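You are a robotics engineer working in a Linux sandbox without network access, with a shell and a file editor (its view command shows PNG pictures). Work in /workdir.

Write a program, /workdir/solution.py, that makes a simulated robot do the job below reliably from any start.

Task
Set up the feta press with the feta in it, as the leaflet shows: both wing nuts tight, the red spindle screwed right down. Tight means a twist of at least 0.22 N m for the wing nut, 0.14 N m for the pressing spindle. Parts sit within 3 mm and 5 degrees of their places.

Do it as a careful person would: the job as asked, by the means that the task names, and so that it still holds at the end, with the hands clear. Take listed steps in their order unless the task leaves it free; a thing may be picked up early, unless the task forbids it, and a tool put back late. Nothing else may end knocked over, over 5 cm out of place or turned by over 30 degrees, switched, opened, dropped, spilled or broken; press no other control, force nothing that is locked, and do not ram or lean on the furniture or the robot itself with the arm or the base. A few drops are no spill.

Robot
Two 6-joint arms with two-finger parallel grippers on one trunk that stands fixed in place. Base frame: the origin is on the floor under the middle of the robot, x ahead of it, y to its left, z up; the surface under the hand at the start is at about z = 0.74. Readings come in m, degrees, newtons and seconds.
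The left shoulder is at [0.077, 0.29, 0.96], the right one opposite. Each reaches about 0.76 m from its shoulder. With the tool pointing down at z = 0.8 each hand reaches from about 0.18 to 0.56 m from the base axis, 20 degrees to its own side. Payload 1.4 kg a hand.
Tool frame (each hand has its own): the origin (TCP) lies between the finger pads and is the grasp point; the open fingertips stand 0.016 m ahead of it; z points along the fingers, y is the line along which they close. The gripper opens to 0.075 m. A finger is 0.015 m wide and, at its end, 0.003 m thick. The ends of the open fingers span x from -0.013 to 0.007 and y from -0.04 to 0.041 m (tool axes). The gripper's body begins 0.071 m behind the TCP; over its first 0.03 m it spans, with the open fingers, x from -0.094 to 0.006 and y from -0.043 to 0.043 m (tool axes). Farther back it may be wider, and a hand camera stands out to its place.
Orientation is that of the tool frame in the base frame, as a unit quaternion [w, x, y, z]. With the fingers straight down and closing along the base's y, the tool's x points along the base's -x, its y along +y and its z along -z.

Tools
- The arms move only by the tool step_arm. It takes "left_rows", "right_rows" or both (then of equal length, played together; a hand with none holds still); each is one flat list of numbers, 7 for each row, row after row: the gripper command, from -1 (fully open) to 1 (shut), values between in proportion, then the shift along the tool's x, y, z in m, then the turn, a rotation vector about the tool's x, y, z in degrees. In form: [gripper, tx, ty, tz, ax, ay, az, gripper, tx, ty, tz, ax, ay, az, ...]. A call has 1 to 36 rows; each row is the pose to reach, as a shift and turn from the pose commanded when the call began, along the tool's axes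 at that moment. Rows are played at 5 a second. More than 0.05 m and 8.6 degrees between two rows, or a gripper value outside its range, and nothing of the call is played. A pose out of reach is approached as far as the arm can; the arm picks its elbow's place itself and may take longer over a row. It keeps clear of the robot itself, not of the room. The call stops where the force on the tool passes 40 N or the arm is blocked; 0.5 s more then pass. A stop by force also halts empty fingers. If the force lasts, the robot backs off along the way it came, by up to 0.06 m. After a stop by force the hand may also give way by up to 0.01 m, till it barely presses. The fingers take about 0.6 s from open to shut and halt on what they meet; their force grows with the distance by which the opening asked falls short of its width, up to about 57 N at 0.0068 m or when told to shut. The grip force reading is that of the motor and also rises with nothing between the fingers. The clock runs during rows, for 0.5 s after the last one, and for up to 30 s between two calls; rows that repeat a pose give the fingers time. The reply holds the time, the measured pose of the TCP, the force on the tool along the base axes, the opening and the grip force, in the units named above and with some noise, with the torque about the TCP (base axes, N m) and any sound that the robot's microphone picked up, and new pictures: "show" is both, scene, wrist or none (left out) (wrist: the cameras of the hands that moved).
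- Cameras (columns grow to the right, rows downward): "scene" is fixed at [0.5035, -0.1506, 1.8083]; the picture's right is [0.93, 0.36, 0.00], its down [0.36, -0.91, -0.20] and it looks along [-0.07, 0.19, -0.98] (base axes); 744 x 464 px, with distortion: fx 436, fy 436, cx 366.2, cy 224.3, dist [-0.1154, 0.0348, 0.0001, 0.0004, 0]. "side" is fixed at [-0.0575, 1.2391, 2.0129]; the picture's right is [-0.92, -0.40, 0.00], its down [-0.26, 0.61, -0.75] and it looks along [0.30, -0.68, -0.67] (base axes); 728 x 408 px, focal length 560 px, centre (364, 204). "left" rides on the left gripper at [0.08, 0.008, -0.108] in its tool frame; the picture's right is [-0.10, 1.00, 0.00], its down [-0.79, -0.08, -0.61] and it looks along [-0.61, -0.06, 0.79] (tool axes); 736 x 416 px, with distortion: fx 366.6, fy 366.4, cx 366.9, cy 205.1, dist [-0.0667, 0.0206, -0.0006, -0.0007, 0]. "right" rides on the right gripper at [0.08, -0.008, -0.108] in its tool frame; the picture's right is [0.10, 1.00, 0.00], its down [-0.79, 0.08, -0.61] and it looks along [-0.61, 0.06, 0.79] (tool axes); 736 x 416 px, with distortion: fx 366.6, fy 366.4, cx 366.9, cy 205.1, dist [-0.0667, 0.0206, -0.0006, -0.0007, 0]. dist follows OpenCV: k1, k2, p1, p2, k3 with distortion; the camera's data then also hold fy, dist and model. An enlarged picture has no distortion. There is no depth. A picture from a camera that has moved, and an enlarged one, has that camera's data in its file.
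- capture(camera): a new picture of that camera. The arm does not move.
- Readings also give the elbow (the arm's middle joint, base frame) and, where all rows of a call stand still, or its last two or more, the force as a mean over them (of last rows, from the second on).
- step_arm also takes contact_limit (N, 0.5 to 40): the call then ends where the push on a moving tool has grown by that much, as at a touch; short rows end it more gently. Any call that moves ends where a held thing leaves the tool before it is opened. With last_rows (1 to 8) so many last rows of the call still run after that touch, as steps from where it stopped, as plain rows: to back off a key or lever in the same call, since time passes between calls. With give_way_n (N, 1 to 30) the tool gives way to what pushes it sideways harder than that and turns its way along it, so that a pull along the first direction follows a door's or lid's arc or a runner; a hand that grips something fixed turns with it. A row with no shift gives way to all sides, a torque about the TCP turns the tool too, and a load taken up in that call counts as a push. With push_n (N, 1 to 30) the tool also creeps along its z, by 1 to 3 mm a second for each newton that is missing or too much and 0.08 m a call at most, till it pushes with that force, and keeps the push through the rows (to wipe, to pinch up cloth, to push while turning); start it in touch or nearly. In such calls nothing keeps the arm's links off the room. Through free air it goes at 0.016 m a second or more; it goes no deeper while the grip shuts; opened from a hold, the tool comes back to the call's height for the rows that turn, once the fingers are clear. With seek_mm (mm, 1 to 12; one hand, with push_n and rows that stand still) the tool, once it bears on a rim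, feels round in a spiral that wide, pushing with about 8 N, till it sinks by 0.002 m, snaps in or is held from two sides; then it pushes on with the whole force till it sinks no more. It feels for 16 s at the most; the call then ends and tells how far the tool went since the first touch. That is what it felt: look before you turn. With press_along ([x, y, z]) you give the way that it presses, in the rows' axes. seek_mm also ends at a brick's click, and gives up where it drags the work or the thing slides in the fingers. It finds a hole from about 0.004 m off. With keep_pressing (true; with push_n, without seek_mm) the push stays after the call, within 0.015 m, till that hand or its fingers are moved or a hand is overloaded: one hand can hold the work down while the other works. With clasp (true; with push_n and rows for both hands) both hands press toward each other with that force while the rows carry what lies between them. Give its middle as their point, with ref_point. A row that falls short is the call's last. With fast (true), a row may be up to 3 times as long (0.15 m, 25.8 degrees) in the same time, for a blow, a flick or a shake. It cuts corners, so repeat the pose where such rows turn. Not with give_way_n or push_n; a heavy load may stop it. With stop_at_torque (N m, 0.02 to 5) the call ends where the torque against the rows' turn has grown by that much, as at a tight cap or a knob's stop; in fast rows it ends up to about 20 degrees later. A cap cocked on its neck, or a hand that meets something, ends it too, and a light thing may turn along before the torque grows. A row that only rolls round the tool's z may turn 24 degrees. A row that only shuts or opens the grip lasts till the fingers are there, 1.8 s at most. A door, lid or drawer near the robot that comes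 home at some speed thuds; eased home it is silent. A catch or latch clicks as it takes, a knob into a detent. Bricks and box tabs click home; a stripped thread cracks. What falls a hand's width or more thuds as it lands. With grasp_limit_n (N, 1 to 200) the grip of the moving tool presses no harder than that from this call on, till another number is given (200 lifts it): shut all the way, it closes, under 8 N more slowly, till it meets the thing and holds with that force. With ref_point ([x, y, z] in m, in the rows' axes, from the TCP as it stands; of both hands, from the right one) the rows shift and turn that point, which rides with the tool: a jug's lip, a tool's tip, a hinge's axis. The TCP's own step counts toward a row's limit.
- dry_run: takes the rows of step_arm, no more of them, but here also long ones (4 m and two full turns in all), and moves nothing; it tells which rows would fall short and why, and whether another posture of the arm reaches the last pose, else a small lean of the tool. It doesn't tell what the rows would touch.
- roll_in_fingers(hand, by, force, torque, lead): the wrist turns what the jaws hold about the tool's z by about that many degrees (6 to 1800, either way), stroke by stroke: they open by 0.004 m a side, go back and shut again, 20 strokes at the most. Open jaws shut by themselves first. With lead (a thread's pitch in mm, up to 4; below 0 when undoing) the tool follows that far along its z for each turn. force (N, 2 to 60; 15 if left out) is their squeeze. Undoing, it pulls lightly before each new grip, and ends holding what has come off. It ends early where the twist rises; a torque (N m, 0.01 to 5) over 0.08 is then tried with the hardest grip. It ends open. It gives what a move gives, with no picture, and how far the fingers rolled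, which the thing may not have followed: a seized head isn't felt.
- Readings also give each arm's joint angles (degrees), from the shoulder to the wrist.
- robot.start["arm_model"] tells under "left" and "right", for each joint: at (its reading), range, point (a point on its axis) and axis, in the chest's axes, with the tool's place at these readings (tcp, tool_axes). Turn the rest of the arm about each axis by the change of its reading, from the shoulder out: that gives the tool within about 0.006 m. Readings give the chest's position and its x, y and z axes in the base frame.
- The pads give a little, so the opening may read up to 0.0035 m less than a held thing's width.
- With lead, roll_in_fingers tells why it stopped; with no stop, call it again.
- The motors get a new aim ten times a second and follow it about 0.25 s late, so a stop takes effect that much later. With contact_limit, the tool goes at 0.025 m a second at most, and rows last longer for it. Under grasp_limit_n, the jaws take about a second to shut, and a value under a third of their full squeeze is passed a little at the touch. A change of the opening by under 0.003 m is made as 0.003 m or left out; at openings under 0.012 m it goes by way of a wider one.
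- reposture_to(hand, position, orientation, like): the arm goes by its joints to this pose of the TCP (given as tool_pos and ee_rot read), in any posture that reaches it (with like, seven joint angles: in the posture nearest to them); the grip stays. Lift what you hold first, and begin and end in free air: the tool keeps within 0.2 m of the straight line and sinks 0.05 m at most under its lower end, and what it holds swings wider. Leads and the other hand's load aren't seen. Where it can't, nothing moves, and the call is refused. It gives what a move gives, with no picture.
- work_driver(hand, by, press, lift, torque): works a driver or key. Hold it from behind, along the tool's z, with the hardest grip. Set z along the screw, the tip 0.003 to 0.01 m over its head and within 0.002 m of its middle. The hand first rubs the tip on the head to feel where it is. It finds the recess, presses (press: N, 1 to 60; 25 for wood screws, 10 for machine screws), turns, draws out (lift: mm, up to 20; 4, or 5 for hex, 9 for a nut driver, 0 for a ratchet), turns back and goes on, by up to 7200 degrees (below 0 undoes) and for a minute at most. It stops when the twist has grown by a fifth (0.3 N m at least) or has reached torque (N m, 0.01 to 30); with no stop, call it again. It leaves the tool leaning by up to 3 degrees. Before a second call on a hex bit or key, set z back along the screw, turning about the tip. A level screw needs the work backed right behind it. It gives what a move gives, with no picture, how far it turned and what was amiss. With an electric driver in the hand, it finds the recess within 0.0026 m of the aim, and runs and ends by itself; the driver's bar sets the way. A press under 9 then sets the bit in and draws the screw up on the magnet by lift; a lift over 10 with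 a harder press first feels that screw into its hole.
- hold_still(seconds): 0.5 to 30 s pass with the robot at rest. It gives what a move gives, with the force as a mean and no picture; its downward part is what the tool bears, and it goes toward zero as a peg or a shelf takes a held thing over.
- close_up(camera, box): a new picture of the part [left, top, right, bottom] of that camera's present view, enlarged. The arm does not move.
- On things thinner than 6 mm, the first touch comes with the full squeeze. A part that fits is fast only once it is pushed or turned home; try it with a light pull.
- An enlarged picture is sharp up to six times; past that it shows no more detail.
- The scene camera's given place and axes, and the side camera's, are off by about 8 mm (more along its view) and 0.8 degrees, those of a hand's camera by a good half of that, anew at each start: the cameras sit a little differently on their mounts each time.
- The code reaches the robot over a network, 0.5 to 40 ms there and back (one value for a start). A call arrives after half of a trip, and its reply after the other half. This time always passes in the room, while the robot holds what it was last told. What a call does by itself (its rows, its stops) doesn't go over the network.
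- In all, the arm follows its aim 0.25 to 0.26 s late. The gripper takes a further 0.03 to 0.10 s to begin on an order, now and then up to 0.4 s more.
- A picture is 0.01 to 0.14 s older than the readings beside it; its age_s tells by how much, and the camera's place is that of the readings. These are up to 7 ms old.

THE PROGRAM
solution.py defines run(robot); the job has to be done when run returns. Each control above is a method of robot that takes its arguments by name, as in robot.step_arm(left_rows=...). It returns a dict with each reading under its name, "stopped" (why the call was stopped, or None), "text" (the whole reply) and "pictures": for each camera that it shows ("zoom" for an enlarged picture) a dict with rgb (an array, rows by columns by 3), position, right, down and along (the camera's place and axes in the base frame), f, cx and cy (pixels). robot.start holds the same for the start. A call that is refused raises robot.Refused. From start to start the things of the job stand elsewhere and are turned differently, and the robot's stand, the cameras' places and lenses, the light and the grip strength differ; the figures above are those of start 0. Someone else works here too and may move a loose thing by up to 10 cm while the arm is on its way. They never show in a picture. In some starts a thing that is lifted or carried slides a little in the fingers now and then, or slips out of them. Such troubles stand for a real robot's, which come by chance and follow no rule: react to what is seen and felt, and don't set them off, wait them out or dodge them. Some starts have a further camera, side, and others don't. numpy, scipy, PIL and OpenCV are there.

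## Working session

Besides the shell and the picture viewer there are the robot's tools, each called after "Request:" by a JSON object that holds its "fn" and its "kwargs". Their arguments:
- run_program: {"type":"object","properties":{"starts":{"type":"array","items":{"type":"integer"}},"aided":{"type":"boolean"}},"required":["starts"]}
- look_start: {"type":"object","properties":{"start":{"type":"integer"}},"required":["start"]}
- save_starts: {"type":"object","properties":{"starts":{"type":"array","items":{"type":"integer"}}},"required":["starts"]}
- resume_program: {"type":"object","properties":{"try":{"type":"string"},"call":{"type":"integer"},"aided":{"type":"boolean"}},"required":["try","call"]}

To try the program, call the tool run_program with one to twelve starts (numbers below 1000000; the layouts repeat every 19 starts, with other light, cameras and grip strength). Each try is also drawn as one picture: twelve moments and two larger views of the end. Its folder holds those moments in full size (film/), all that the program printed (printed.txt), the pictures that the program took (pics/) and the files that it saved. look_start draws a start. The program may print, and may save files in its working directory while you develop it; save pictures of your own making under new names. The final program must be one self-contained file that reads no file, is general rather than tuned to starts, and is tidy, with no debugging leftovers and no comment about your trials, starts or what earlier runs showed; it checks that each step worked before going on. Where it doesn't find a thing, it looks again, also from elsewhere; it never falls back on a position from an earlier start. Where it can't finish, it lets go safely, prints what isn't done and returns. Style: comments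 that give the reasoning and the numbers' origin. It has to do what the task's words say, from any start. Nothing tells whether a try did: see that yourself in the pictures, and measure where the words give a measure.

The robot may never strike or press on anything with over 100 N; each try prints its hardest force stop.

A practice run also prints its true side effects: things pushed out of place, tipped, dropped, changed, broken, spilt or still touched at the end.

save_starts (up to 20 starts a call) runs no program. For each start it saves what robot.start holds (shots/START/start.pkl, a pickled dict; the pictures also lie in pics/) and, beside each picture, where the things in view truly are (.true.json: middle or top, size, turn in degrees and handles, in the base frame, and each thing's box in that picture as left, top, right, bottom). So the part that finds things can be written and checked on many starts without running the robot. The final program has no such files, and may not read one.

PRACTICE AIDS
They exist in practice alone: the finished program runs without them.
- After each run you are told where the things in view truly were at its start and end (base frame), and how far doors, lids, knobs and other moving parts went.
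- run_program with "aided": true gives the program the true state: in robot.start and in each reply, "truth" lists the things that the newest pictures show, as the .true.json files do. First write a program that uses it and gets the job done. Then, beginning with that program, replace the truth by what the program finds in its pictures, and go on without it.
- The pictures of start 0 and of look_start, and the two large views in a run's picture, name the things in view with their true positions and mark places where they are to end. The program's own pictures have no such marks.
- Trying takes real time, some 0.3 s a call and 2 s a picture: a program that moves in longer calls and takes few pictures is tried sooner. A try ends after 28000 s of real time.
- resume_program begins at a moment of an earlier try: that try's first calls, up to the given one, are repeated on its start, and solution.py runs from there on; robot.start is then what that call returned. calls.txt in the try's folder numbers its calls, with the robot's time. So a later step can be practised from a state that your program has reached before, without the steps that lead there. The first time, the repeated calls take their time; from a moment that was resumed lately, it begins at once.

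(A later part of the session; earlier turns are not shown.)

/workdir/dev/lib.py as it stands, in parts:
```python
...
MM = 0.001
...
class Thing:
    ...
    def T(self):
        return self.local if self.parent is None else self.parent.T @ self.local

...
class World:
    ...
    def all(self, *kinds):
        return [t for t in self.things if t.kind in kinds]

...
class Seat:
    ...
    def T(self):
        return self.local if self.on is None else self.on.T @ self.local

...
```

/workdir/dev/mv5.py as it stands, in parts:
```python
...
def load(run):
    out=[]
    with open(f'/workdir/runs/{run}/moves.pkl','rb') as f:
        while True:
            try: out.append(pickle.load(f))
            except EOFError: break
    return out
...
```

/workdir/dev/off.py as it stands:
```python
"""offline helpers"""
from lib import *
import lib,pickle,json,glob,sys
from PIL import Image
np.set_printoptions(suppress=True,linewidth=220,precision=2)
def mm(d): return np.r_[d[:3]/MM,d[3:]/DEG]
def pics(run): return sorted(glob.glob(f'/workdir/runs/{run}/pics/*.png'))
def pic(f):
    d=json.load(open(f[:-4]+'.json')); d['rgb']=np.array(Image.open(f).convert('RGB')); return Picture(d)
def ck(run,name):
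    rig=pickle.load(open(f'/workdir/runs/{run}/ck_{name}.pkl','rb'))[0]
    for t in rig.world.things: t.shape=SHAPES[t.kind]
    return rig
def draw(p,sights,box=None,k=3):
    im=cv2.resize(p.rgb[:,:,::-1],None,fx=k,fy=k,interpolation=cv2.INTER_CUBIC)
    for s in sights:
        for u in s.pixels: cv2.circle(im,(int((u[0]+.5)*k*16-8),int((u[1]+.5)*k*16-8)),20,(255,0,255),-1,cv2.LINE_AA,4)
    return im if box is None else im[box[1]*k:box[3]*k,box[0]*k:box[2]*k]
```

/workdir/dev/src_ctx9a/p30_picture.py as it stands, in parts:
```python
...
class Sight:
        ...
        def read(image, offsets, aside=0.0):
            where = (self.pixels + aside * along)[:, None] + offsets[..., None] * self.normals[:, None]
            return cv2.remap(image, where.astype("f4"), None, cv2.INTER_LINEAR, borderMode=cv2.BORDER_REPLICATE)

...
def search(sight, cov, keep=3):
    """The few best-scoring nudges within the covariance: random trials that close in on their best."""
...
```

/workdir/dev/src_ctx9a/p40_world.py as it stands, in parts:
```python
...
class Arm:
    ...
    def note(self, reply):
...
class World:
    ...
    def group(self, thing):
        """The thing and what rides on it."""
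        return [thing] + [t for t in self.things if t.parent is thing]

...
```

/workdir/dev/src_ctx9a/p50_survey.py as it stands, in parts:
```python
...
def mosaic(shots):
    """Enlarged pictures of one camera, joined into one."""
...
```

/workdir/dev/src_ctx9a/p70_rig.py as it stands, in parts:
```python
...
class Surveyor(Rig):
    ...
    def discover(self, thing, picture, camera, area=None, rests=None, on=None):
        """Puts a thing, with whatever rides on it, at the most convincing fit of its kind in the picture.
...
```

```bash
cd /workdir/dev; export PYTHONPATH=.:$PYTHONPATH; sed -n '82,166p;185,250p' src/p30*; ls ../runs/037_start81/pics | grep png | sed -n '95,125p' | tr '\n' ' '
```

```text
class Sight:
    """What a camera at C would see of a shape at T. blockers: (shape, pose, margin) of what may hide it."""

    def __init__(self, picture, C, shape, T, blockers=()):
        self.picture, self.C, self.shape = picture, C, shape
        eye = apply(inv(T), C[:3, 3])
        towards = unit(eye - shape.at)
        facing1, facing2 = np.sum(towards * shape.n1, 1), np.sum(towards * shape.n2, 1)
        outline = (facing1 > 0) != (facing2 > 0)
        edge = np.flatnonzero(outline | shape.sharp & (facing1 > 0.05) & (facing2 > 0.05))
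        skin = np.flatnonzero((np.sum(unit(eye - shape.skin) * shape.skin_normal, 1) > 0.3) & shape.skin_tinted)
        skin = skin[::len(skin) // 150 + 1]
        points = np.vstack([shape.at[edge], shape.skin[skin]])
        seen = ~shape.hides(eye, points, -0.15 * MM)
        whole = seen[:len(edge)].sum()
        seen &= picture.shows(apply(inv(C) @ T, points))
        # What a thing rests on must not hide its foot, so the rays end a little short.
        short = apply(T, points + 4 * MM * unit(eye - points))
        for other, at, margin in blockers:
            back = inv(at)
            seen[seen] = ~other.hides(apply(back, C[:3, 3]), apply(back, short[seen]), margin)
        self.edge, self.skin = edge[seen[:len(edge)]], skin[seen[len(edge):]]
        self.outline = outline[self.edge] & (np.array(shape.colours, object)[shape.piece[self.edge]] == shape.colour)
        self.share = len(self.edge) / max(whole, 1)
        if len(self.edge):
            self.place(T)

    def place(self, T):
        """Pixels and outward normals of the edge samples, and how a nudge of T moves them."""
        self.T, shape, C, i = T, self.shape, self.C, self.edge
        points = apply(inv(C) @ T, shape.at[i])
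        self.pixels = self.picture.project(points)
        slide = (self.picture.project(points[:, None] + 1e-5 * C[:3, :3]) - self.pixels[:, None]) / 1e-5
        arms = shape.at[i] @ T[:3, :3].T
        self.moves = np.concatenate([slide, np.cross(arms[:, :, None], slide, axis=1)], 1)
        along = unit(np.einsum("nk,nkj->nj", shape.along[i] @ T[:3, :3].T, slide))
        normals = np.c_[-along[:, 1], along[:, 0]]
        out = np.einsum("nk,nkj,nj->n", (shape.n1[i] + shape.n2[i]) @ T[:3, :3].T, slide, normals)
        self.normals = normals * np.where(out < 0, -1, 1)[:, None]

    def rate(self, nudges, stride, most=120):
        """A quick score, about 0 to 1, for each of many nudges of the pose."""
        picture, shape, T = self.picture, self.shape, self.T
        k = np.arange(0, len(self.edge), len(self.edge) // most + 1)
        skin = self.skin[::len(self.skin) // (most // 3) + 1]
        local = np.vstack([shape.at[self.edge[k]], shape.skin[skin]]).astype("f4")
        turns = self.C[:3, :3].T @ Rotation.from_rotvec(nudges[:, 3:]).as_matrix() @ T[:3, :3]
        shifts = (T[:3, 3] + nudges[:, :3] - self.C[:3, 3]) @ self.C[:3, :3]
        u = picture.project(local @ turns.transpose(0, 2, 1).astype("f4") + shifts[:, None].astype("f4")) / stride
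        edges = picture.edges(stride)
        height, width = edges.shape[1:]

        def index(v):
            v = (v + 0.5).astype("i4")
            return np.clip(v[..., 1], 0, height - 1) * width + np.clip(v[..., 0], 0, width - 1)

        normals = self.normals[k]
        bins = np.round(np.arctan2(normals[:, 1], normals[:, 0]) / np.pi * BINS).astype("i4") % BINS
        score = edges.take(index(u[:, :len(k)]) + bins * (height * width)).mean(1)
        tint = picture.tint(shape.colour, stride)
        if len(skin):
            score += 0.5 * tint.take(index(u[:, len(k):])).mean(1)
        rim = np.flatnonzero(self.outline[k])
        if len(rim) and shape.colour not in PALE:
            score -= 0.3 * tint.take(index(u[:, rim] + (1 + 2 / stride) * normals[rim].astype("f4"))).mean(1)
        return score / 1.5

    def peaks(self, reach):
        """The clearest edges within reach pixels across each sample: their offsets and their weights."""
        steps = np.arange(-reach - 2, reach + 3)
        along = self.normals[:, ::-1] * [1, -1]

        def read(image, offsets, aside=0.0):
            where = (self.pixels + aside * along)[:, None] + offsets[..., None] * self.normals[:, None]
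            return cv2.remap(image, where.astype("f4"), None, cv2.INTER_LINEAR, borderMode=cv2.BORDER_REPLICATE)

        profile = sum(read(self.picture.fine, steps, aside) for aside in (-1.5, 0, 1.5)) / 3
        slope = np.linalg.norm(profile[:, 2:] - profile[:, :-2], axis=2) / 2
        before, at, after = slope[:, :-2], slope[:, 1:-1], slope[:, 2:]
        offsets = steps[2:-2] + np.clip(0.5 * (before - after) / np.minimum(before - 2 * at + after, -1e-6), -1, 1)
        weights = np.where((at > before) & (at >= after), at ** 2 / (at ** 2 + 12), 0)
        if self.shape.colour not in PALE:  # an outline has the thing's colour on its inner side
            inside = read(self.picture.tint(self.shape.colour), offsets - 2)
            weights = weights * np.where(self.outline[:, None], 0.35 + 0.65 * inside, 1)
        return offsets, weights
def search(sight, cov, keep=3):
    """The few best-scoring nudges within the covariance: random trials that close in on their best."""
    rng = np.random.default_rng(0)
    root = np.linalg.cholesky(cov)
    moves = np.einsum("nkj,kl->njl", sight.moves, root).reshape(-1, 6)
    power, axes = np.linalg.eigh(moves.T @ moves / len(sight.edge))
    pixels, root = np.sqrt(np.maximum(power, 1e-6)), root @ axes  # pixels per sigma along each axis
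    if pixels.max() < 1.5:
        return np.zeros((1, 6))
    stride = 2 ** int(np.clip(np.round(np.log2(pixels.max() / 4)), 1, 4))
    trials = rng.normal(size=(2500, 6)) * 1.4 * np.minimum(pixels / stride, 1)
    while True:
        score = sight.rate(trials @ root.T, stride) - 0.004 * np.sum(trials ** 2, 1)
        best = []
        for _ in range(keep if stride <= 2 else 8):
            best.append(trials[score.argmax()])
            score[np.linalg.norm((trials - best[-1]) * pixels, axis=1) < 2 * stride] = -9
        best = np.array(best)
        if stride <= 2:
            break
        trials = np.repeat(best, 200, 0) + rng.normal(size=(1600, 6)) * np.minimum(0.5 * stride / pixels, 0.7)
        stride //= 2
    for spread in (1.5, 0.8):
        trials = best[:, None] + rng.normal(size=(keep, 200, 6)) * np.minimum(spread / pixels, 0.6)
        score = sight.rate(trials.reshape(-1, 6) @ root.T, 2).reshape(keep, -1) - 0.004 * np.sum(trials ** 2, 2)
        best = trials[np.arange(keep), score.argmax(1)]
    return best[score.max(1) > score.max() - 0.08] @ root.T


class Fit:
    """The pose near T, within the covariance of nudges, at which a shape best fits a picture."""

    def __init__(self, picture, C, shape, T, cov, blockers=()):
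        self.T, self.score, self.support, self.tint, self.sight = T, -9.0, 0.0, 0.0, Sight(picture, C, shape, T, blockers)
        self.in_view = len(self.sight.edge) >= 20 and self.sight.share > 0.1
        if not self.in_view:
            return
        prior = np.linalg.inv(cov)
        for d in search(self.sight, cov):
            for spreads in [(3, 2), (1.5, 1), (1, 0.8)]:
                sight = Sight(picture, C, shape, nudge(T, d), blockers)
                if len(sight.edge) < 15:
                    break
                offsets, weights = sight.peaks(int(2 * spreads[0]) + 1)
                J, step = np.einsum("nkj,nj->nk", sight.moves, sight.normals), np.zeros(6)
                # Samples less than 8 pixels apart share their errors.
                scale = np.median(np.linalg.norm(sight.moves[:, :3], axis=(1, 2))) / np.sqrt(2)  # pixels per metre
                worth = min(1.0, scale * shape.step / 8)
                for spread in np.repeat(spreads, 3):
                    miss, sure = match(offsets - (J @ step)[:, None], weights, spread)
                    w = sure * worth / spread ** 2
                    info = J.T @ (J * w[:, None])
                    step = step + np.linalg.solve(info + prior, J.T @ (w * miss) - prior @ (d + step))
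                d = gap(T, nudge(sight.T, step))
            else:
                sight.place(nudge(T, d))
                support, tint, surprise = float(sure.mean()), sight.tinted(), float(d @ prior @ d)
                score = support + 0.4 * tint - 0.003 * surprise
                if score > self.score:
                    self.T, self.sight, self.score, self.support, self.tint = sight.T, sight, score, support, tint
                    # Shading and the shape's own errors don't average out: a fit is worth about 14
                    # independent samples, each good to 0.4 pixels and 0.25 mm.
                    trust = min(1.0, 14 / (worth * sure.sum() + 1e-9)) * spread ** 2 / (0.4 ** 2 + (0.25 * MM * scale) ** 2)
                    self.info, self.pull = trust * info, trust * (info + prior) @ d
276_zoom.png 279_left.png 280_zoom.png 282_left.png 283_zoom.png 286_left.png 287_zoom.png 289_left.png 290_zoom.png 293_left.png 294_zoom.png 
```

```bash
cd /workdir/dev; export PYTHONPATH=.:$PYTHONPATH; cat >> off.py <<'EOF'
def moves(run):
    mv={}; f=open(f'/workdir/runs/{run}/moves.pkl','rb')
    while True:
        try: m=pickle.load(f); mv[m[0]]=m
        except EOFError: return mv
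def by_call(run):
    """picture file of each capture call (whole runs only)"""
    mv=moves(run); P=[p for p in sorted(pics(run),key=lambda p:int(p.split('/')[-1].split('_')[0])) if not p.split('/')[-1].startswith('000')]
    return mv,dict(zip([n for n in range(1,max(mv)+200) if n not in mv],P))
def shot(f):
    d=json.load(open(f[:-4]+'.json')); d['rgb']=np.array(Image.open(f).convert('RGB')); return d
EOF
cat > /tmp/t1.py <<'EOF'
from off import *
run='037_start81'; mv,P=by_call(run); R=ck(run,'feta'); w=R.world
for a in R.arms: a.note(mv[204][4])
p=mosaic([shot(P[n]) for n in range(206,215)]); t=w.all('feta')[0]; T0=t.T; old=lib.scan; got=[]
def sc(*a,**k):
    r=old(*a,**k); got.extend(r)
    for f in r: print((f.T[:3,3]/MM).round(),'%.2f %.2f %.2f'%(f.support,f.tint,f.sight.share),len(f.sight.edge))
    return r
lib.scan=sc; print(R.discover(t,p,w.scene),t.T[:3,3]/MM,T0[:3,3]/MM)
cv2.imwrite('/tmp/a.png',draw(p,[f.sight for f in got[:4]],k=1))
EOF
python3 /tmp/t1.py
```

```text
[446. -84. 751.] 0.74 0.99 1.00 121
[740. 493. 740.] 0.45 1.00 0.25 32
[610. 396. 740.] 0.44 0.98 0.58 73
[609. 362. 740.] 0.43 0.99 0.57 71
[727. 438. 740.] 0.00 0.00 0.00 0
[734. 472. 740.] 0.00 0.00 0.02 3
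[720. 438. 740.] 0.00 0.00 0.00 0
[672. 431. 740.] 0.00 0.00 0.18 23
[672. 431. 740.] 0.00 0.00 0.07 9
[748. 445. 740.] 0.00 0.00 0.00 0
True [446.29 -83.99 752.  ] [447.3  -83.89 752.48]
```

View /tmp/a.png

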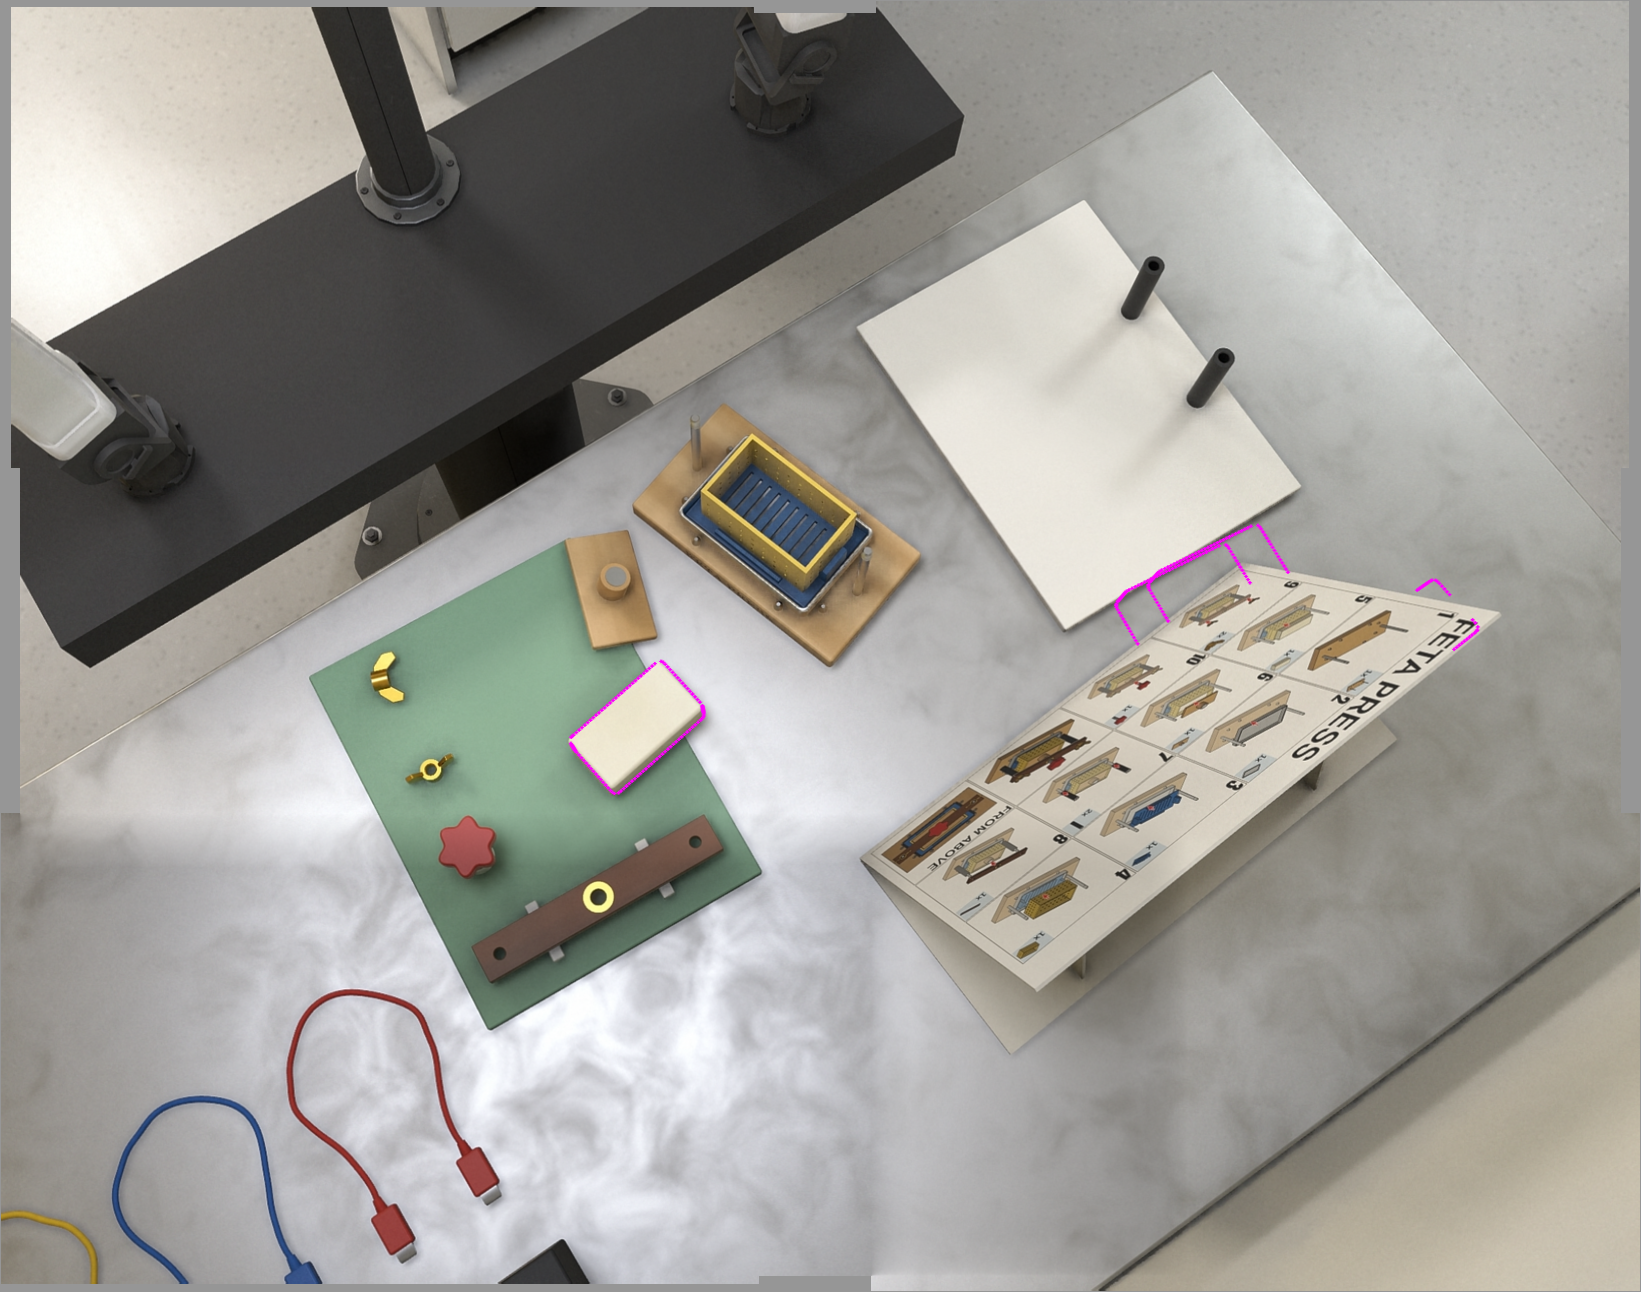

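```bash
cd /workdir/dev; export PYTHONPATH=.:$PYTHONPATH; grep -n "def hides" -A16 src/p10*; cat > /tmp/st.py <<'EOF'
import re,glob,sys
for r in sorted(glob.glob('/workdir/runs/%s_*'%sys.argv[1])):
    L=open(r+'/log.txt').read().split('\n'); print(r[-11:]); aim=''; kind=''; n=0
    for l in L:
        m=re.search(r'>> stack (\w+)',l)
        if m: kind=m.group(1); n=0
        if ' aim ' in l: aim=re.search(r'aim +(\[[^]]*\] stray [\d.]+)',l).group(1); n+=1
        if 'EST' in l and kind in('tray','drain','mould','feta','plate'): est=' '.join('%s(%s,%s)'%(a,b,c) for a,b,c in re.findall(r'(\w+)\[([-\d.]+), ([-\d.]+)',l))
        if 'TRU' in l and kind in('tray','drain','mould','feta','plate'): print('  %-5s n%d'%(kind,n),re.sub(' +',' ',aim),'| E',est,'| T',' '.join('%s(%s,%s)'%(a[0],b,c) for a,b,c in re.findall(r'(\w+)\[([-\d.]+), ([-\d.]+)',l)) if kind=='plate' else '')
EOF
python3 /tmp/st.py 037
```

```text
114:    def hides(self, eye, points, margin):
115-        """Which of the points the shape, grown by margin, hides from the eye (all in its own frame)."""
116-        hidden = np.zeros(len(points), bool)
117-        rays = points - eye
118-        length = np.linalg.norm(rays, axis=1)
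119-        to = self.middles - eye
120-        ahead = rays @ to.T / length[:, None]
121-        reach = self.radii + 2 * max(margin, 0)
122-        near = (np.sum(to ** 2, 1) - ahead ** 2 < reach ** 2) & (ahead - reach < length[:, None])
123-        for k in np.flatnonzero(near.any(0)):
124-            i = np.flatnonzero(near[:, k] & ~hidden)
125-            e = self.planes[k]
126-            slope = rays[i] @ e[:, :3].T
127-            t = (margin - e[:, 3] - e[:, :3] @ eye) / np.where(np.abs(slope) < 1e-12, 1e-12, slope)
128-            enter = np.where(slope <= -1e-12, t, 0).max(1)
129-            leave = np.where(slope > -1e-12, t, 1).min(1)
130-            hidden[i] = enter < np.minimum(leave, 1)
037_start78
  tray  n5 [ 0.1 -0.6 0.2 -0.2 -0.4 -0. ] stray 0.7 | E tra(-0.4,-0.5) | T 
  drain n7 [ 0.2 -0. 2.3 -0. -0.1 -0.1] stray 0.3 | E dra(-0.6,0.1) tra(-0.7,-0.3) | T 
  mould n4 [-0.7 0.3 3.2 -0.1 -0.2 0. ] stray 1.0 | E dra(-0.8,0.3) mou(-0.9,0.8) tra(-0.8,-0.3) | T 
  feta  n6 [ 0.4 0.3 31. 0.5 -0.5 0.1] stray 0.6 | E dra(-0.8,0.8) mou(-1.0,0.7) tra(-1.3,-0.4) fet(-1.1,-0.4) | T 
  plate n2 [-0.4 0.4 20.6 -0.2 -0.3 -0.3] stray 1.0 | E dra(-1.0,-0.5) mou(-1.0,0.6) pla(-1.4,0.7) tra(-0.5,-0.5) fet(-1.0,0.7) | T t(-0.3,-0.9) d(-1.3,-0.6) m(-0.9,0.3) f(-1.9,0.7) p(-1.9,0.7)
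037_start80
  tray  n8 [-0.5 -0.1 1.2 -0.2 -0.3 -0.2] stray 0.8 | E tra(0.8,0.1) | T 
  drain n6 [ 0.8 -0.3 3. 0.3 0.1 0.1] stray 1.0 | E dra(0.2,0.4) tra(-1.4,0.4) | T 
  mould n4 [ 0. -0.2 2.7 0.2 0.2 -0. ] stray 0.4 | E dra(0.2,0.3) mou(0.1,-0.2) tra(0.4,0.2) | T 
  feta  n7 [-1.1 0.2 29.3 0.2 1.7 -0.2] stray 1.3 | E dra(0.1,0.1) mou(0.3,-0.2) tra(1.2,0.4) fet(-6.1,3.8) | T 
  plate n3 [-1. 0.4 21.3 0.1 -0.1 0.1] stray 1.1 | E dra(-4.4,0.2) mou(1.9,-0.3) pla(3.1,-1.1) tra(0.6,0.9) fet(0.3,-0.2) | T t(-0.2,1.0) d(0.8,1.2) m(1.0,0.2) f(0.0,0.0) p(2.1,-0.6)
037_start81
  tray  n6 [-0.7 -0.1 0. 0.4 -0.3 -0.1] stray 0.9 | E tra(-0.7,-0.7) | T 
  drain n7 [-0.7 -0.3 3.6 0. 0.1 0.1] stray 0.9 | E tra(-0.3,-0.4) dra(-1.0,0.2) | T 
  mould n5 [-0. 0.5 0.6 -0.1 -0.3 -0.1] stray 0.7 | E mou(-0.1,0.4) tra(-0.6,-0.5) dra(-0.1,2.3) | T 
037_start83
  tray  n5 [ 0. -0.6 -0.8 -0.4 -0.2 0.2] stray 0.8 | E tra(-0.4,-0.2) | T 
  drain n4 [0.5 0.1 3.3 0. 0.1 0.1] stray 0.6 | E dra(0.1,0.2) tra(0.9,0.3) | T 
  mould n4 [0.3 0. 0.2 0.2 0.2 0.2] stray 0.7 | E dra(0.1,0.1) mou(0.3,-0.0) tra(0.6,0.4) | T 
  feta  n7 [-0.3 -0.5 36.2 0.2 -0.3 -0.6] stray 1.3 | E dra(-0.0,0.1) mou(0.3,-0.1) tra(-1.4,0.3) fet(0.2,-3.6) | T 
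  plate n4 [ 0.2 -0.3 21.4 -0. -0.2 -0.5] stray 0.8 | E dra(-0.0,0.1) mou(-1.1,0.3) pla(-2.0,1.0) tra(-0.6,0.8) fet(1.0,-0.7) | T t(0.0,0.0) d(1.0,-0.1) m(1.0,-0.1) f(2.1,1.9) p(2.0,-0.1)
037_start84
  tray  n5 [ 0.1 0.4 0.6 0.1 -0.6 0.3] stray 0.8 | E tra(-0.4,0.5) | T 
  drain n8 [-0.3 -0.2 3.3 0.4 -0.2 -0.1] stray 0.6 | E dra(-1.1,0.1) tra(0.9,0.6) | T 
  mould n7 [-0.6 -0.5 3.4 -0.1 0.5 -0.2] stray 0.9 | E dra(1.5,-0.3) mou(1.5,-0.2) tra(0.1,0.7) | T 
  feta  n16 [ 3.2 0.6 34.8 -0.1 0. 0. ] stray 3.3 | E dra(1.6,-0.6) mou(-2.3,0.5) tra(0.1,0.7) fet(-0.9,-2.0) | T 
  plate n3 [ 0.8 -0.3 21.4 -0.1 -0.1 -0.3] stray 1.2 | E dra(-1.4,-0.2) mou(-1.9,0.4) pla(-1.8,0.2) tra(-0.4,0.2) fet(-2.3,0.5) | T t(0.9,-0.4) d(2.2,0.0) m(1.8,-0.9) f(0.0,0.0) p(1.8,-0.9)
037_start85
  tray  n5 [ 0.5 0.3 0.8 -0.7 0.2 0.2] stray 1.0 | E tra(-0.8,0.4) | T 
  drain n4 [-0.3 0.4 1.9 0. -0.1 0.2] stray 0.7 | E dra(-0.9,0.1) tra(0.0,0.9) | T 
  mould n4 [ 0.2 -0. 0.6 0. -0.2 0.2] stray 0.3 | E dra(-0.3,0.1) mou(0.2,0.1) tra(-0.2,0.9) | T 
  feta  n6 [ 1.3 0.7 35. -0.4 -0.4 0.3] stray 1.8 | E dra(-0.3,0.1) mou(0.3,0.0) tra(0.1,1.1) fet(1.3,1.2) | T 
  plate n5 [ 0.2 -0.4 20.8 0.1 -0.1 -0.1] stray 0.5 | E dra(-0.3,0.1) mou(0.1,-0.0) pla(-0.3,-0.9) tra(-0.3,0.9) fet(0.3,0.0) | T t(-0.2,1.0) d(-1.0,-0.2) m(0.0,0.0) f(0.0,0.0) p(0.2,-1.0)
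037_start87
  tray  n5 [-0.7 -0.4 0.6 -0.2 -0.2 -0.1] stray 0.9 | E tra(-1.4,0.2) | T 
  drain n5 [ 0.3 0.4 1.6 0. -0.1 0.1] stray 0.5 | E dra(0.4,0.3) tra(-0.0,0.6) | T 
  mould n4 [-0.1 0. 1.5 -0.2 0.1 0.3] stray 0.5 | E dra(-0.5,0.0) mou(0.2,0.3) tra(0.3,-0.1) | T 
  feta  n17 [ 2.7 -1.6 33.6 -0.3 0.4 0. ] stray 3.3 | E dra(-0.6,0.0) mou(-3.3,0.2) tra(0.2,-0.1) fet(-3.6,-2.7) | T 
  plate n3 [ 0.1 0.5 22.1 0.2 0. 0. ] stray 0.6 | E dra(-1.2,-2.1) mou(-2.2,0.3) pla(-1.0,-0.6) tra(-0.6,2.8) fet(-3.3,0.2) | T t(0.5,0.9) d(-0.9,0.5) m(-2.2,0.1) f(-1.0,-1.7) p(-1.4,-0.4)
037_start89
  tray  n8 [ 0.2 0.6 1.5 0.1 -0.1 0.3] stray 1.0 | E tra(-0.9,0.7) | T 
  drain n5 [ 0.1 -0.2 3.2 -0.1 -0.3 0.2] stray 0.5 | E dra(-0.5,-0.5) tra(-0.9,0.9) | T 
  mould n5 [-0.7 0.3 2.7 -0.1 -0.1 -0.1] stray 0.9 | E dra(0.1,0.1) mou(-0.1,0.1) tra(-0.8,0.9) | T 
  feta  n5 [ 0.6 1. 35.7 0.3 0.1 -0.1] stray 1.2 | E dra(0.1,0.2) mou(0.0,0.0) tra(-0.8,0.9) fet(-0.4,0.5) | T 
  plate n2 [ 0.3 0.5 21.5 -0.1 0.1 -0. ] stray 0.7 | E dra(0.1,-0.1) mou(-0.0,0.4) pla(-0.4,0.9) tra(-0.5,0.2) fet(0.0,0.0) | T t(1.0,-0.2) d(0.0,0.0) m(-0.2,-1.0) f(-0.2,-1.0) p(0.8,-1.2)
037_start90
  tray  n4 [ 0.9 -0.4 -0.5 -0. -0.1 -0.1] stray 1.1 | E tra(0.7,0.4) | T 
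  drain n5 [-0.4 -0.4 1.2 -0. 0. -0.3] stray 0.9 | E dra(1.0,-0.2) tra(0.1,-0.0) | T 
  mould n6 [-0.2 -0.3 3.2 -0. -0. -0. ] stray 0.4 | E dra(0.8,0.2) mou(0.1,0.2) tra(0.1,0.2) | T 
  feta  n6 [-0.4 -0.2 36.1 -0.6 -0.6 0.2] stray 0.9 | E dra(0.8,0.1) mou(-0.1,-0.0) tra(0.2,0.1) fet(1.3,3.6) | T 
  plate n3 [-0.2 0.8 20.6 0.7 -0.5 0.2] stray 1.0 | E dra(1.0,-2.9) mou(0.0,-0.1) pla(0.5,-0.9) tra(0.2,0.2) fet(-0.1,-0.0) | T t(0.0,0.0) d(-1.0,0.0) m(0.0,0.0) f(-1.0,0.0) p(0.0,1.0)
037_start92
  tray  n7 [-0.2 -0.4 2.4 0.4 -0. -0.3] stray 0.9 | E tra(-1.1,-0.5) | T 
  drain n4 [-0.1 0.5 2.4 -0.2 -0.2 0. ] stray 0.7 | E dra(-0.6,0.6) tra(-0.3,-0.0) | T 
  mould n7 [ 0.6 -0.2 2.7 0.1 -0. 0.2] stray 0.8 | E dra(0.5,1.0) mou(1.0,-0.0) tra(-0.2,0.2) | T 
  feta  n6 [ 1.7 -0.1 26.1 -0.3 -0.6 -0. ] stray 1.7 | E dra(0.2,3.3) mou(1.0,-0.2) tra(-0.3,0.3) fet(5.1,0.3) | T 
  plate n2 [-0.2 -0.9 22. -0.1 -0.1 0. ] stray 1.0 | E dra(-0.2,1.2) mou(1.1,-0.1) pla(0.4,-0.4) tra(1.0,2.2) fet(1.0,-0.2) | T t(1.0,0.1) d(0.1,-1.0) m(-1.0,-0.1) f(0.0,0.0) p(-0.1,1.0)
```

```bash
cd /workdir/dev; for k in 84 87; do a=$(grep "CHECKPOINT feta" ../runs/037_start$k/log.txt | awk '{print $1}'); b=$(grep "CHECKPOINT plate" ../runs/037_start$k/log.txt | awk '{print $1}'); ./lg 037_start$k $a $b 170 | sed -n '/>> insert/,$p' | grep -v "route rows\|steer miss\|see base\|see tray\|see drain\|see tube\|see plate\|see feta\|line_up" | sed 's/ q \[[^]]*\]//; s/ M \[[^]]*\]//' | cut -c1-150 | head -64; echo; done
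```

```text
 154 214.0 >> insert left 
 155 215.5 step l 3 p [379.1 227.7 881.8] w54.1 g8 F [-0.6, 0.6, -1.7] 
 156 216.4 step l 2 p [379.7 227.2 878.9] w54.1 g8 F [-0.3, 0.2, -2.7] 
 157 217.4 step l 2 p [382.6 226.6 881.4] w54.1 g8 F [-1.9, 0.7, -3.2] 
 158 218.3 step l 2 p [380.3 227.1 879.5] w54.1 g8 F [0.8, -0.1, -1.6] 
 159 218.3 aim [1.9 2.6 61.2 0.3 -0.5 -0.2] stray 3.4 infingers [-0.6 -0.3 0.8 0.5 -1.3 0.3]
 160 219.8 step l 2 p [379.8 226. 880.1] w54.1 g8 F [1.9, -0.8, -2.5] 
 161 220.8 step l 2 p [379.6 225.4 881.3] w54.1 g9 F [0.7, -0.2, -1.5] 
 162 221.7 step l 2 p [379.4 225.7 881.4] w54.1 g8 F [1.1, 0.1, -0.8] 
 163 221.7 aim [1.4 0.8 62.6 0.2 0.1 -0.1] stray 1.7 infingers [-0.7 -0.3 0.9 0.5 -1.4 0.4]
 164 223.2 step l 2 p [377.9 224.8 880.2] w54.1 g8 F [0.8, 0.3, -2.8] 
 165 224.1 step l 2 p [378. 225.6 880.4] w54.1 g8 F [1.8, -1.2, -2.6] 
 166 224.1 aim [-1.3 0.2 61.3 0.1 0. 0.2] stray 1.5 infingers [-0.7 -0.4 0.9 0.5 -1.5 0.4]
 167 225.5 step l 2 p [378.9 225.2 881.] w54.1 g8 F [0.5, -0.4, -2.7] 
 168 226.5 step l 2 p [378.9 225.1 880.7] w54.1 g8 F [0.9, 1.0, -1.6] 
 169 227.4 step l 2 p [379.7 225.1 881.7] w54.1 g8 F [0.7, -0.3, -2.5] 
 170 228.3 step l 2 p [379.3 225.2 880.8] w54.1 g8 F [1.1, 0.0, -2.2] 
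 171 228.3 aim [1.2 0.1 62.1 -0.1 -0.3 0.1] stray 1.3 infingers [-0.8 -0.4 0.9 0.6 -1.6 0.4]
 172 230.2 step l 2 {'contact_limit': 3} p [380. 225.4 866.4] w53.9 g8 F [0.4, 0.2, 0.4] 
 173 230.2 aim [-3.4 -2.8 47.4 -1.7 2.2 0.5] stray 4.6 infingers [1.2 -0.4 0.6 0.6 1.5 0.1]
 174 232.0 step l 2 {'contact_limit': 3} p [381.2 225.3 853.3] w53.9 g8 F [0.4, 0.8, 0.9] 
 175 232.0 see mould left f366 True [0.57 1.00 n78] [0.57 0.94 n78] d [-4.4 -1.4 -0.5 0.1 -0.4 1.6]
 175 232.0 aim [-5.8 -5.1 37.1 -9.5 18.5 -0.7] stray 11.1 infingers [10.2 0.1 -4. -0.2 19.7 -0.]
 176 233.7 step l 2 p [379.4 226. 881.4] w53.9 g7 F [-0.1, -0.2, -1.9] 
 177 233.7 aim [-9. -4.5 64.7 -9.2 19.6 -0.4] stray 13.6 infingers [10.2 0. -4.1 -0.3 19.6 -0.]
 178 235.5 step l 4 p [370.6 222.4 878.8] w53.9 g8 F [1.0, -0.9, -1.9] 
 179 236.4 step l 2 p [372.5 224. 879.7] w53.9 g8 F [0.0, 0.3, -2.5] 
 180 237.4 step l 2 p [374.7 223.6 878.9] w53.9 g8 F [-0.4, -0.1, -1.5] 
 181 238.3 step l 2 p [374.5 223.7 878.7] w53.9 g8 F [-1.0, 0.3, -2.4] 
 182 238.3 aim [0.7 -1.1 62.8 -0.3 -0.3 0.1] stray 1.4 infingers [10.3 -0.1 -4.3 -0.1 19.8 -0.1]
 183 239.8 step l 2 p [373.9 224. 878.9] w53.9 g8 F [-0.3, -0.6, -2.5] 
 184 239.8 aim [0.3 -0.6 62.2 -0.2 -0.2 0.1] stray 0.7 infingers [10.3 -0.1 -4.3 -0.1 19.8 -0.1]
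 185 241.6 step l 2 {'contact_limit': 3} p [371.4 225.3 869.4] w53.9 g7 F [0.3, 0.7, -4.0] STOP stopped in row 1 (left hand
 186 241.6 see mould left f366 True [0.86 1.00 n46] d [-0.5 -0.6 0.4 -0.1 0.1 -0.]
 186 241.6 aim [-2.3 1.5 52.4 0.5 -0.5 -0.] stray 2.9 infingers [9.7 -0.2 -4.1 0. 18.9 -0.1]
 187 243.1 step l 2 p [369.8 225.5 885.2] w53.9 g7 F [0.1, -1.0, -2.0] 
 188 243.1 aim [-4. 1.7 68.5 0.5 -0.5 -0.2] stray 4.7 infingers [9.7 -0.2 -4.1 0.1 18.6 -0.1]
 189 244.4 step l 2 p [374.8 223.8 879.4] w53.9 g7 F [-0.8, -0.2, -2.5] 
 190 245.3 step l 2 p [375.6 223.6 878.7] w53.9 g8 F [-0.2, 0.5, -2.7] 
 191 246.2 step l 2 p [376.5 223.3 878.7] w53.9 g8 F [0.6, -0.2, -2.1] 
 192 247.2 step l 2 p [375.8 224. 878.7] w53.9 g7 F [1.2, -0.9, -1.9] 
 193 247.2 aim [1.6 -0.2 61.6 -0.2 -0.2 -0.2] stray 1.8 infingers [9.7 -0.2 -4.1 0.1 18.6 -0.1]
 194 249.1 step l 2 {'contact_limit': 3} p [376.9 224.7 863.6] w53.9 g7 F [-0.4, 0.2, -0.8] 
 195 249.1 see mould left f366 True [0.83 1.00 n56] d [-0.1 0.1 0. 0. 0. -0.]
 195 249.1 aim [3.4 0.5 47.2 -0.1 -0.1 0.] stray 3.5 infingers [9.4 -0.1 -4. -0. 18.7 0.]
 196 251.0 step l 2 {'contact_limit': 3} p [377.3 224.7 851.6] w53.9 g7 F [-0.3, -0.1, -1.3] 
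 197 251.0 see mould left f366 True [0.86 1.00 n80] [0.86 1.00 n80] d [0.5 -0.1 0.1 -0. 0. 0.1]
 197 251.0 aim [3.2 0.6 34.8 -0.1 0. 0.] stray 3.3 infingers [9.4 -0.1 -3.9 -0.1 18.7 0.1]
 197 251.0 >> release left 
 198 252.3 step l 1 p [379.1 225.5 851.7] w61.0 g0 F [-0.93, 0.45, -0.24] 
 199 253.2 step l 2 p [361. 215.3 883.1] w61.0 g0 F [-0.7, -0.2, 0.0] 
 200 253.2 see mould left f366 True [0.86 0.98 n222] [0.86 0.98 n222] d [-0. 0.2 0.2 0. -0. 0.1]
 200 253.2 EST dra[1.6, -0.6, 26.9, -0.0] mou[-2.3, 0.5, 34.4, 1.2] tra[0.1, 0.7, 23.8, -0.0] fet[-0.9, -2.0, 34.6, 1.2]
 200 253.2 TRU tra[0.9, -0.4, 33.0]+0 dra[2.2, 0.0, 42.0]+1 mou[1.8, -0.9, 61.0]+2 fet[0.0, 0.0, 54.0]+2
 200 253.2 CHECKPOINT plate after call 200
 200 253.2 >> stack plate 
 200 253.2 leg plate left grasp [0. 0. 33.] z [0.0, 0.0, -1.0] y [1.0, 0.0, 0.0] direct cpu 1.4
 200 253.2 >> take left plate 

 156 249.1 >> insert right 
 157 250.6 step r 3 p [355.2 49.3 881.8] w53.8 g10 F [-0.1, 0.4, -3.3] 
 158 251.6 step r 2 p [354.3 49.5 881.1] w53.8 g10 F [1.5, -0.1, -2.2] 
 159 252.5 step r 2 p [354.2 49.3 879.6] w53.8 g10 F [0.5, 1.0, -1.9] 
 160 253.4 step r 2 p [353.1 49.4 880.1] w53.8 g10 F [1.3, 1.0, -2.5] 
 161 253.4 see mould right f366 True [0.85 1.00 n71] d [-0.6 -0.2 -0.1 0.1 -0.2 -0.1]
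 161 253.4 aim [-0.2 -2.3 58.6 -0.1 0.5 0.1] stray 2.4 infingers [0.4 0.1 1.1 -0.1 -1. -0.2]
 162 255.0 step r 2 p [354. 52.2 883.1] w53.8 g10 F [-0.5, -0.6, -2.7] 
 163 255.9 step r 2 p [352.7 50.9 881.6] w53.8 g10 F [1.7, 0.7, -1.3] 
 164 256.9 step r 2 p [353.4 50.1 881.4] w53.8 g10 F [0.6, 0.7, -2.2] 
 165 257.8 step r 2 p [354.8 51.7 884.3] w53.8 g10 F [-1.4, -1.1, -2.4] 
 166 257.8 aim [1.5 1.9 64.4 0.5 -0.1 -0.2] stray 2.6 infingers [0.4 0.2 1.1 -0.2 -1. -0.2]
 167 259.2 step r 2 p [352.9 49.8 881.9] w53.8 g10 F [0.1, 0.5, -3.0] 
 168 260.1 step r 2 p [353. 49.9 881.9] w53.8 g10 F [-0.3, -0.9, -2.8] 
 169 260.1 see mould right f366 True [0.82 1.00 n61] d [-0.1 0.1 -0.2 -0. -0.1 -0.1]
 169 260.1 aim [-0.3 -0.7 62.3 0.1 0. 0.] stray 0.8 infingers [0.4 0.2 1.1 -0.3 -1. -0.2]
 170 262.1 step r 2 {'contact_limit': 3} p [352.5 49.4 869.1] w53.8 g10 F [-0.6, 0.5, -2.4] STOP stopped in row 2 (right hand)
 171 263.1 step r 2 {'contact_limit': 4} p [352.5 49.5 868.1] w53.8 g10 F [0.7, 0.7, 0.4] 
 172 263.1 see mould right f366 True [0.80 1.00 n83] d [-1. -0.5 -0.2 0. -0.1 -0.1]
 172 263.1 aim [-0.6 -1.2 48.6 -1.1 2. 0.] stray 1.4 infingers [1.7 0.1 0.8 -0.1 1.1 -0.1]
 173 265.0 step r 2 {'contact_limit': 3} p [355. 51.2 854.2] w53.8 g10 F [0.4, 0.7, 0.7] 
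 174 265.0 see mould right f366 True [0.70 1.00 n104] [0.71 0.95 n104] d [-1.5 -0.6 -0.4 0. -0.1 -0.1]
 174 265.0 aim [-4.4 -3.2 37.8 -9. 16.3 -0.] stray 9.9 infingers [10.2 0. -4.1 0.1 18.4 -0.1]
 175 266.6 step r 2 p [352.4 48.2 880.] w53.8 g10 F [0.2, -1.1, -2.9] 
 176 266.6 see mould right f366 True [0.80 1.00 n62] d [0.6 0.3 0. -0. 0.1 0.]
 176 266.6 aim [-8.5 -7.7 62.4 -10.2 17. -0.1] stray 14.2 infingers [10.3 -0.1 -4.1 0.2 18.4 -0.1]
 177 268.5 step r 4 p [345.2 45.2 880.2] w53.8 g10 F [1.4, 0.7, -3.1] 
 178 269.4 step r 2 p [348.4 48.3 881.9] w53.8 g10 F [0.2, -0.3, -1.8] 
 179 270.4 step r 2 p [347.7 48.7 879.7] w53.8 g10 F [0.2, 0.1, -1.4] 
 180 271.3 step r 2 p [347.2 47.9 878.5] w53.8 g11 F [0.9, 0.1, -1.4] 
 181 271.3 see mould right f366 True [0.83 1.00 n58] d [0.1 0.1 0.4 -0. 0.1 0.1]
 181 271.3 aim [-1.2 -0.3 61. -0.1 -0.1 0.3] stray 1.5 infingers [10.3 -0. -4. 0.2 18.4 -0.2]
 182 272.8 step r 2 p [348.4 48.6 880.5] w53.8 g10 F [-0.6, -1.2, -2.8] 
 183 273.8 step r 2 p [349.6 47.3 880.4] w53.8 g11 F [-1.2, -1.3, -1.6] 
 184 274.7 step r 2 p [348.6 47. 878.7] w53.8 g10 F [1.5, 1.3, -2.0] 
 185 275.6 step r 2 p [347.6 48. 878.6] w53.8 g10 F [0.8, 0.0, -2.2] 
 186 275.6 see mould right f366 True [0.82 1.00 n59] d [-0.2 -0. 0.3 -0. 0.1 0.]
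 186 275.6 aim [-0.8 -0.4 60.5 0. 0.1 -0.2] stray 1.0 infingers [10.3 -0.1 -4.1 0.2 18.3 -0.1]
 187 277.4 step r 2 {'contact_limit': 3} p [347.1 46.6 868.5] w53.8 g10 F [-0.6, -0.2, -1.8] STOP stopped in row 2 (right ha
 188 278.4 step r 2 {'contact_limit': 4} p [347. 47.1 866.5] w53.8 g10 F [0.4, -0.9, -0.5] 
 189 278.4 see mould right f366 True [0.82 1.00 n75] d [-0.2 -0.2 0. -0. 0. 0.1]
 189 278.4 aim [-4.2 -2.4 49. -2.8 5.1 -0.3] stray 5.2 infingers [13. -0.1 -6.1 0.2 24. -0.]
 190 279.9 step r 2 p [344.8 43.8 882.2] w53.8 g10 F [-0.6, -0.4, -2.1] 
 191 279.9 see mould right f366 True [0.79 1.00 n58] d [0.1 0.2 0.2 0. 0. 0.]
 191 279.9 aim [-6.8 -5.9 64. -3.5 5.6 -0.2] stray 9.4 infingers [13. -0.1 -6.1 0.1 24. -0.1]
 192 281.4 step r 2 p [347.1 46.4 878.5] w53.8 g11 F [0.7, 1.6, -2.8] 
 193 282.3 step r 2 p [348.2 46.1 879.] w53.8 g10 F [-0.5, 0.2, -2.9] 
 194 283.2 step r 2 p [349.4 47.8 880.4] w53.8 g10 F [-0.7, -0.7, -3.5] 
 195 284.1 step r 2 p [351. 47.7 880.6] w53.8 g10 F [-0.2, 0.8, -1.9] 
 196 284.1 see mould right f366 True [0.80 1.00 n48] d [0.2 0.1 -0. 0. -0. -0.1]
 196 284.1 aim [3.6 1.1 63.2 0.2 -0.2 -0.2] stray 3.8 infingers [13. -0.1 -6.1 0.1 24. -0.1]
 197 285.6 step r 2 p [349.1 46.8 879.] w53.8 g10 F [-0.4, -1.4, -1.9] 
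 198 286.6 step r 2 p [349.7 46.7 879.5] w53.8 g10 F [-1.0, -0.7, -2.2] 
 199 287.5 step r 2 p [349.6 46.6 879.6] w53.8 g10 F [0.1, 1.0, -2.3] 
 200 288.4 step r 2 p [347.3 43.3 876.8] w53.8 g10 F [1.1, 1.1, -2.5] 
 201 288.4 see mould right f366 True [0.83 1.00 n68] d [-0.4 -0.2 0.1 0. 0. 0.]
 201 288.4 aim [-0.3 -3.3 59.2 0.1 0.2 0.] stray 3.4 infingers [13.1 -0.1 -6.2 0.1 24. -0.]
 202 289.8 step r 2 p [350.1 48.3 883.] w53.8 g10 F [0.1, -0.8, -3.2] 
 203 290.8 step r 2 p [349. 46.8 878.6] w53.8 g10 F [-0.5, -0.6, -2.1] 
 204 291.7 step r 2 p [349. 46.8 878.6] w53.8 g10 F [-1.1, -0.9, -1.7] 
 205 292.6 step r 2 p [350.2 46.5 879.5] w53.8 g10 F [-0.7, 0.1, -2.8] 
 206 292.6 see mould right f366 True [0.81 1.00 n46] d [0.1 0.1 -0. 0. -0. -0.]
 206 292.6 aim [2.8 0.1 62.4 0.1 0.2 -0.] stray 2.9 infingers [13.1 -0.1 -6.2 0.1 24. -0.]
 207 294.6 step r 2 {'contact_limit': 3} p [349.3 44.5 865.3] w53.8 g10 F [0.2, -0.2, -2.2] 
```

```bash
cd /workdir; ls runs/037_start81 runs/037_start81/film start0 start0/pics; python3 -c "
from PIL import Image
im=Image.open('runs/037_start81/film.png'); print(im.size)"; cat start0/pics/000_scene.json | head -c 900
```

```text
runs/037_start81:
calls.txt
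ck_drain.pkl
ck_feta.pkl
ck_mould.pkl
ck_tray.pkl
film
film.png
log.txt
moves.pkl
ov
pics
printed.txt
solution.py

runs/037_start81/film:
00_0s.png
01_45s.png
02_77s.png
03_94s.png
04_124s.png
05_158s.png
06_191s.png
07_238s.png
08_297s.png
09_364s.png
10_471s.png
11_596s.png

start0:
pics

start0/pics:
000_left.json
000_left.png
000_right.json
000_right.png
000_scene.json
000_scene.png
000_side.json
000_side.png
(1280, 1000)
{"position": [0.5035, -0.1506, 1.8083], "right": [0.932, 0.3625, 0.0], "down": [0.3553, -0.9134, -0.1986], "along": [-0.072, 0.1851, -0.9801], "f": 436.0, "cx": 366.2, "cy": 224.3, "fy": 436.0, "dist": [-0.1154, 0.0348, 0.0001, 0.0004, 0], "model": "radial", "age_s": 0.131}
```

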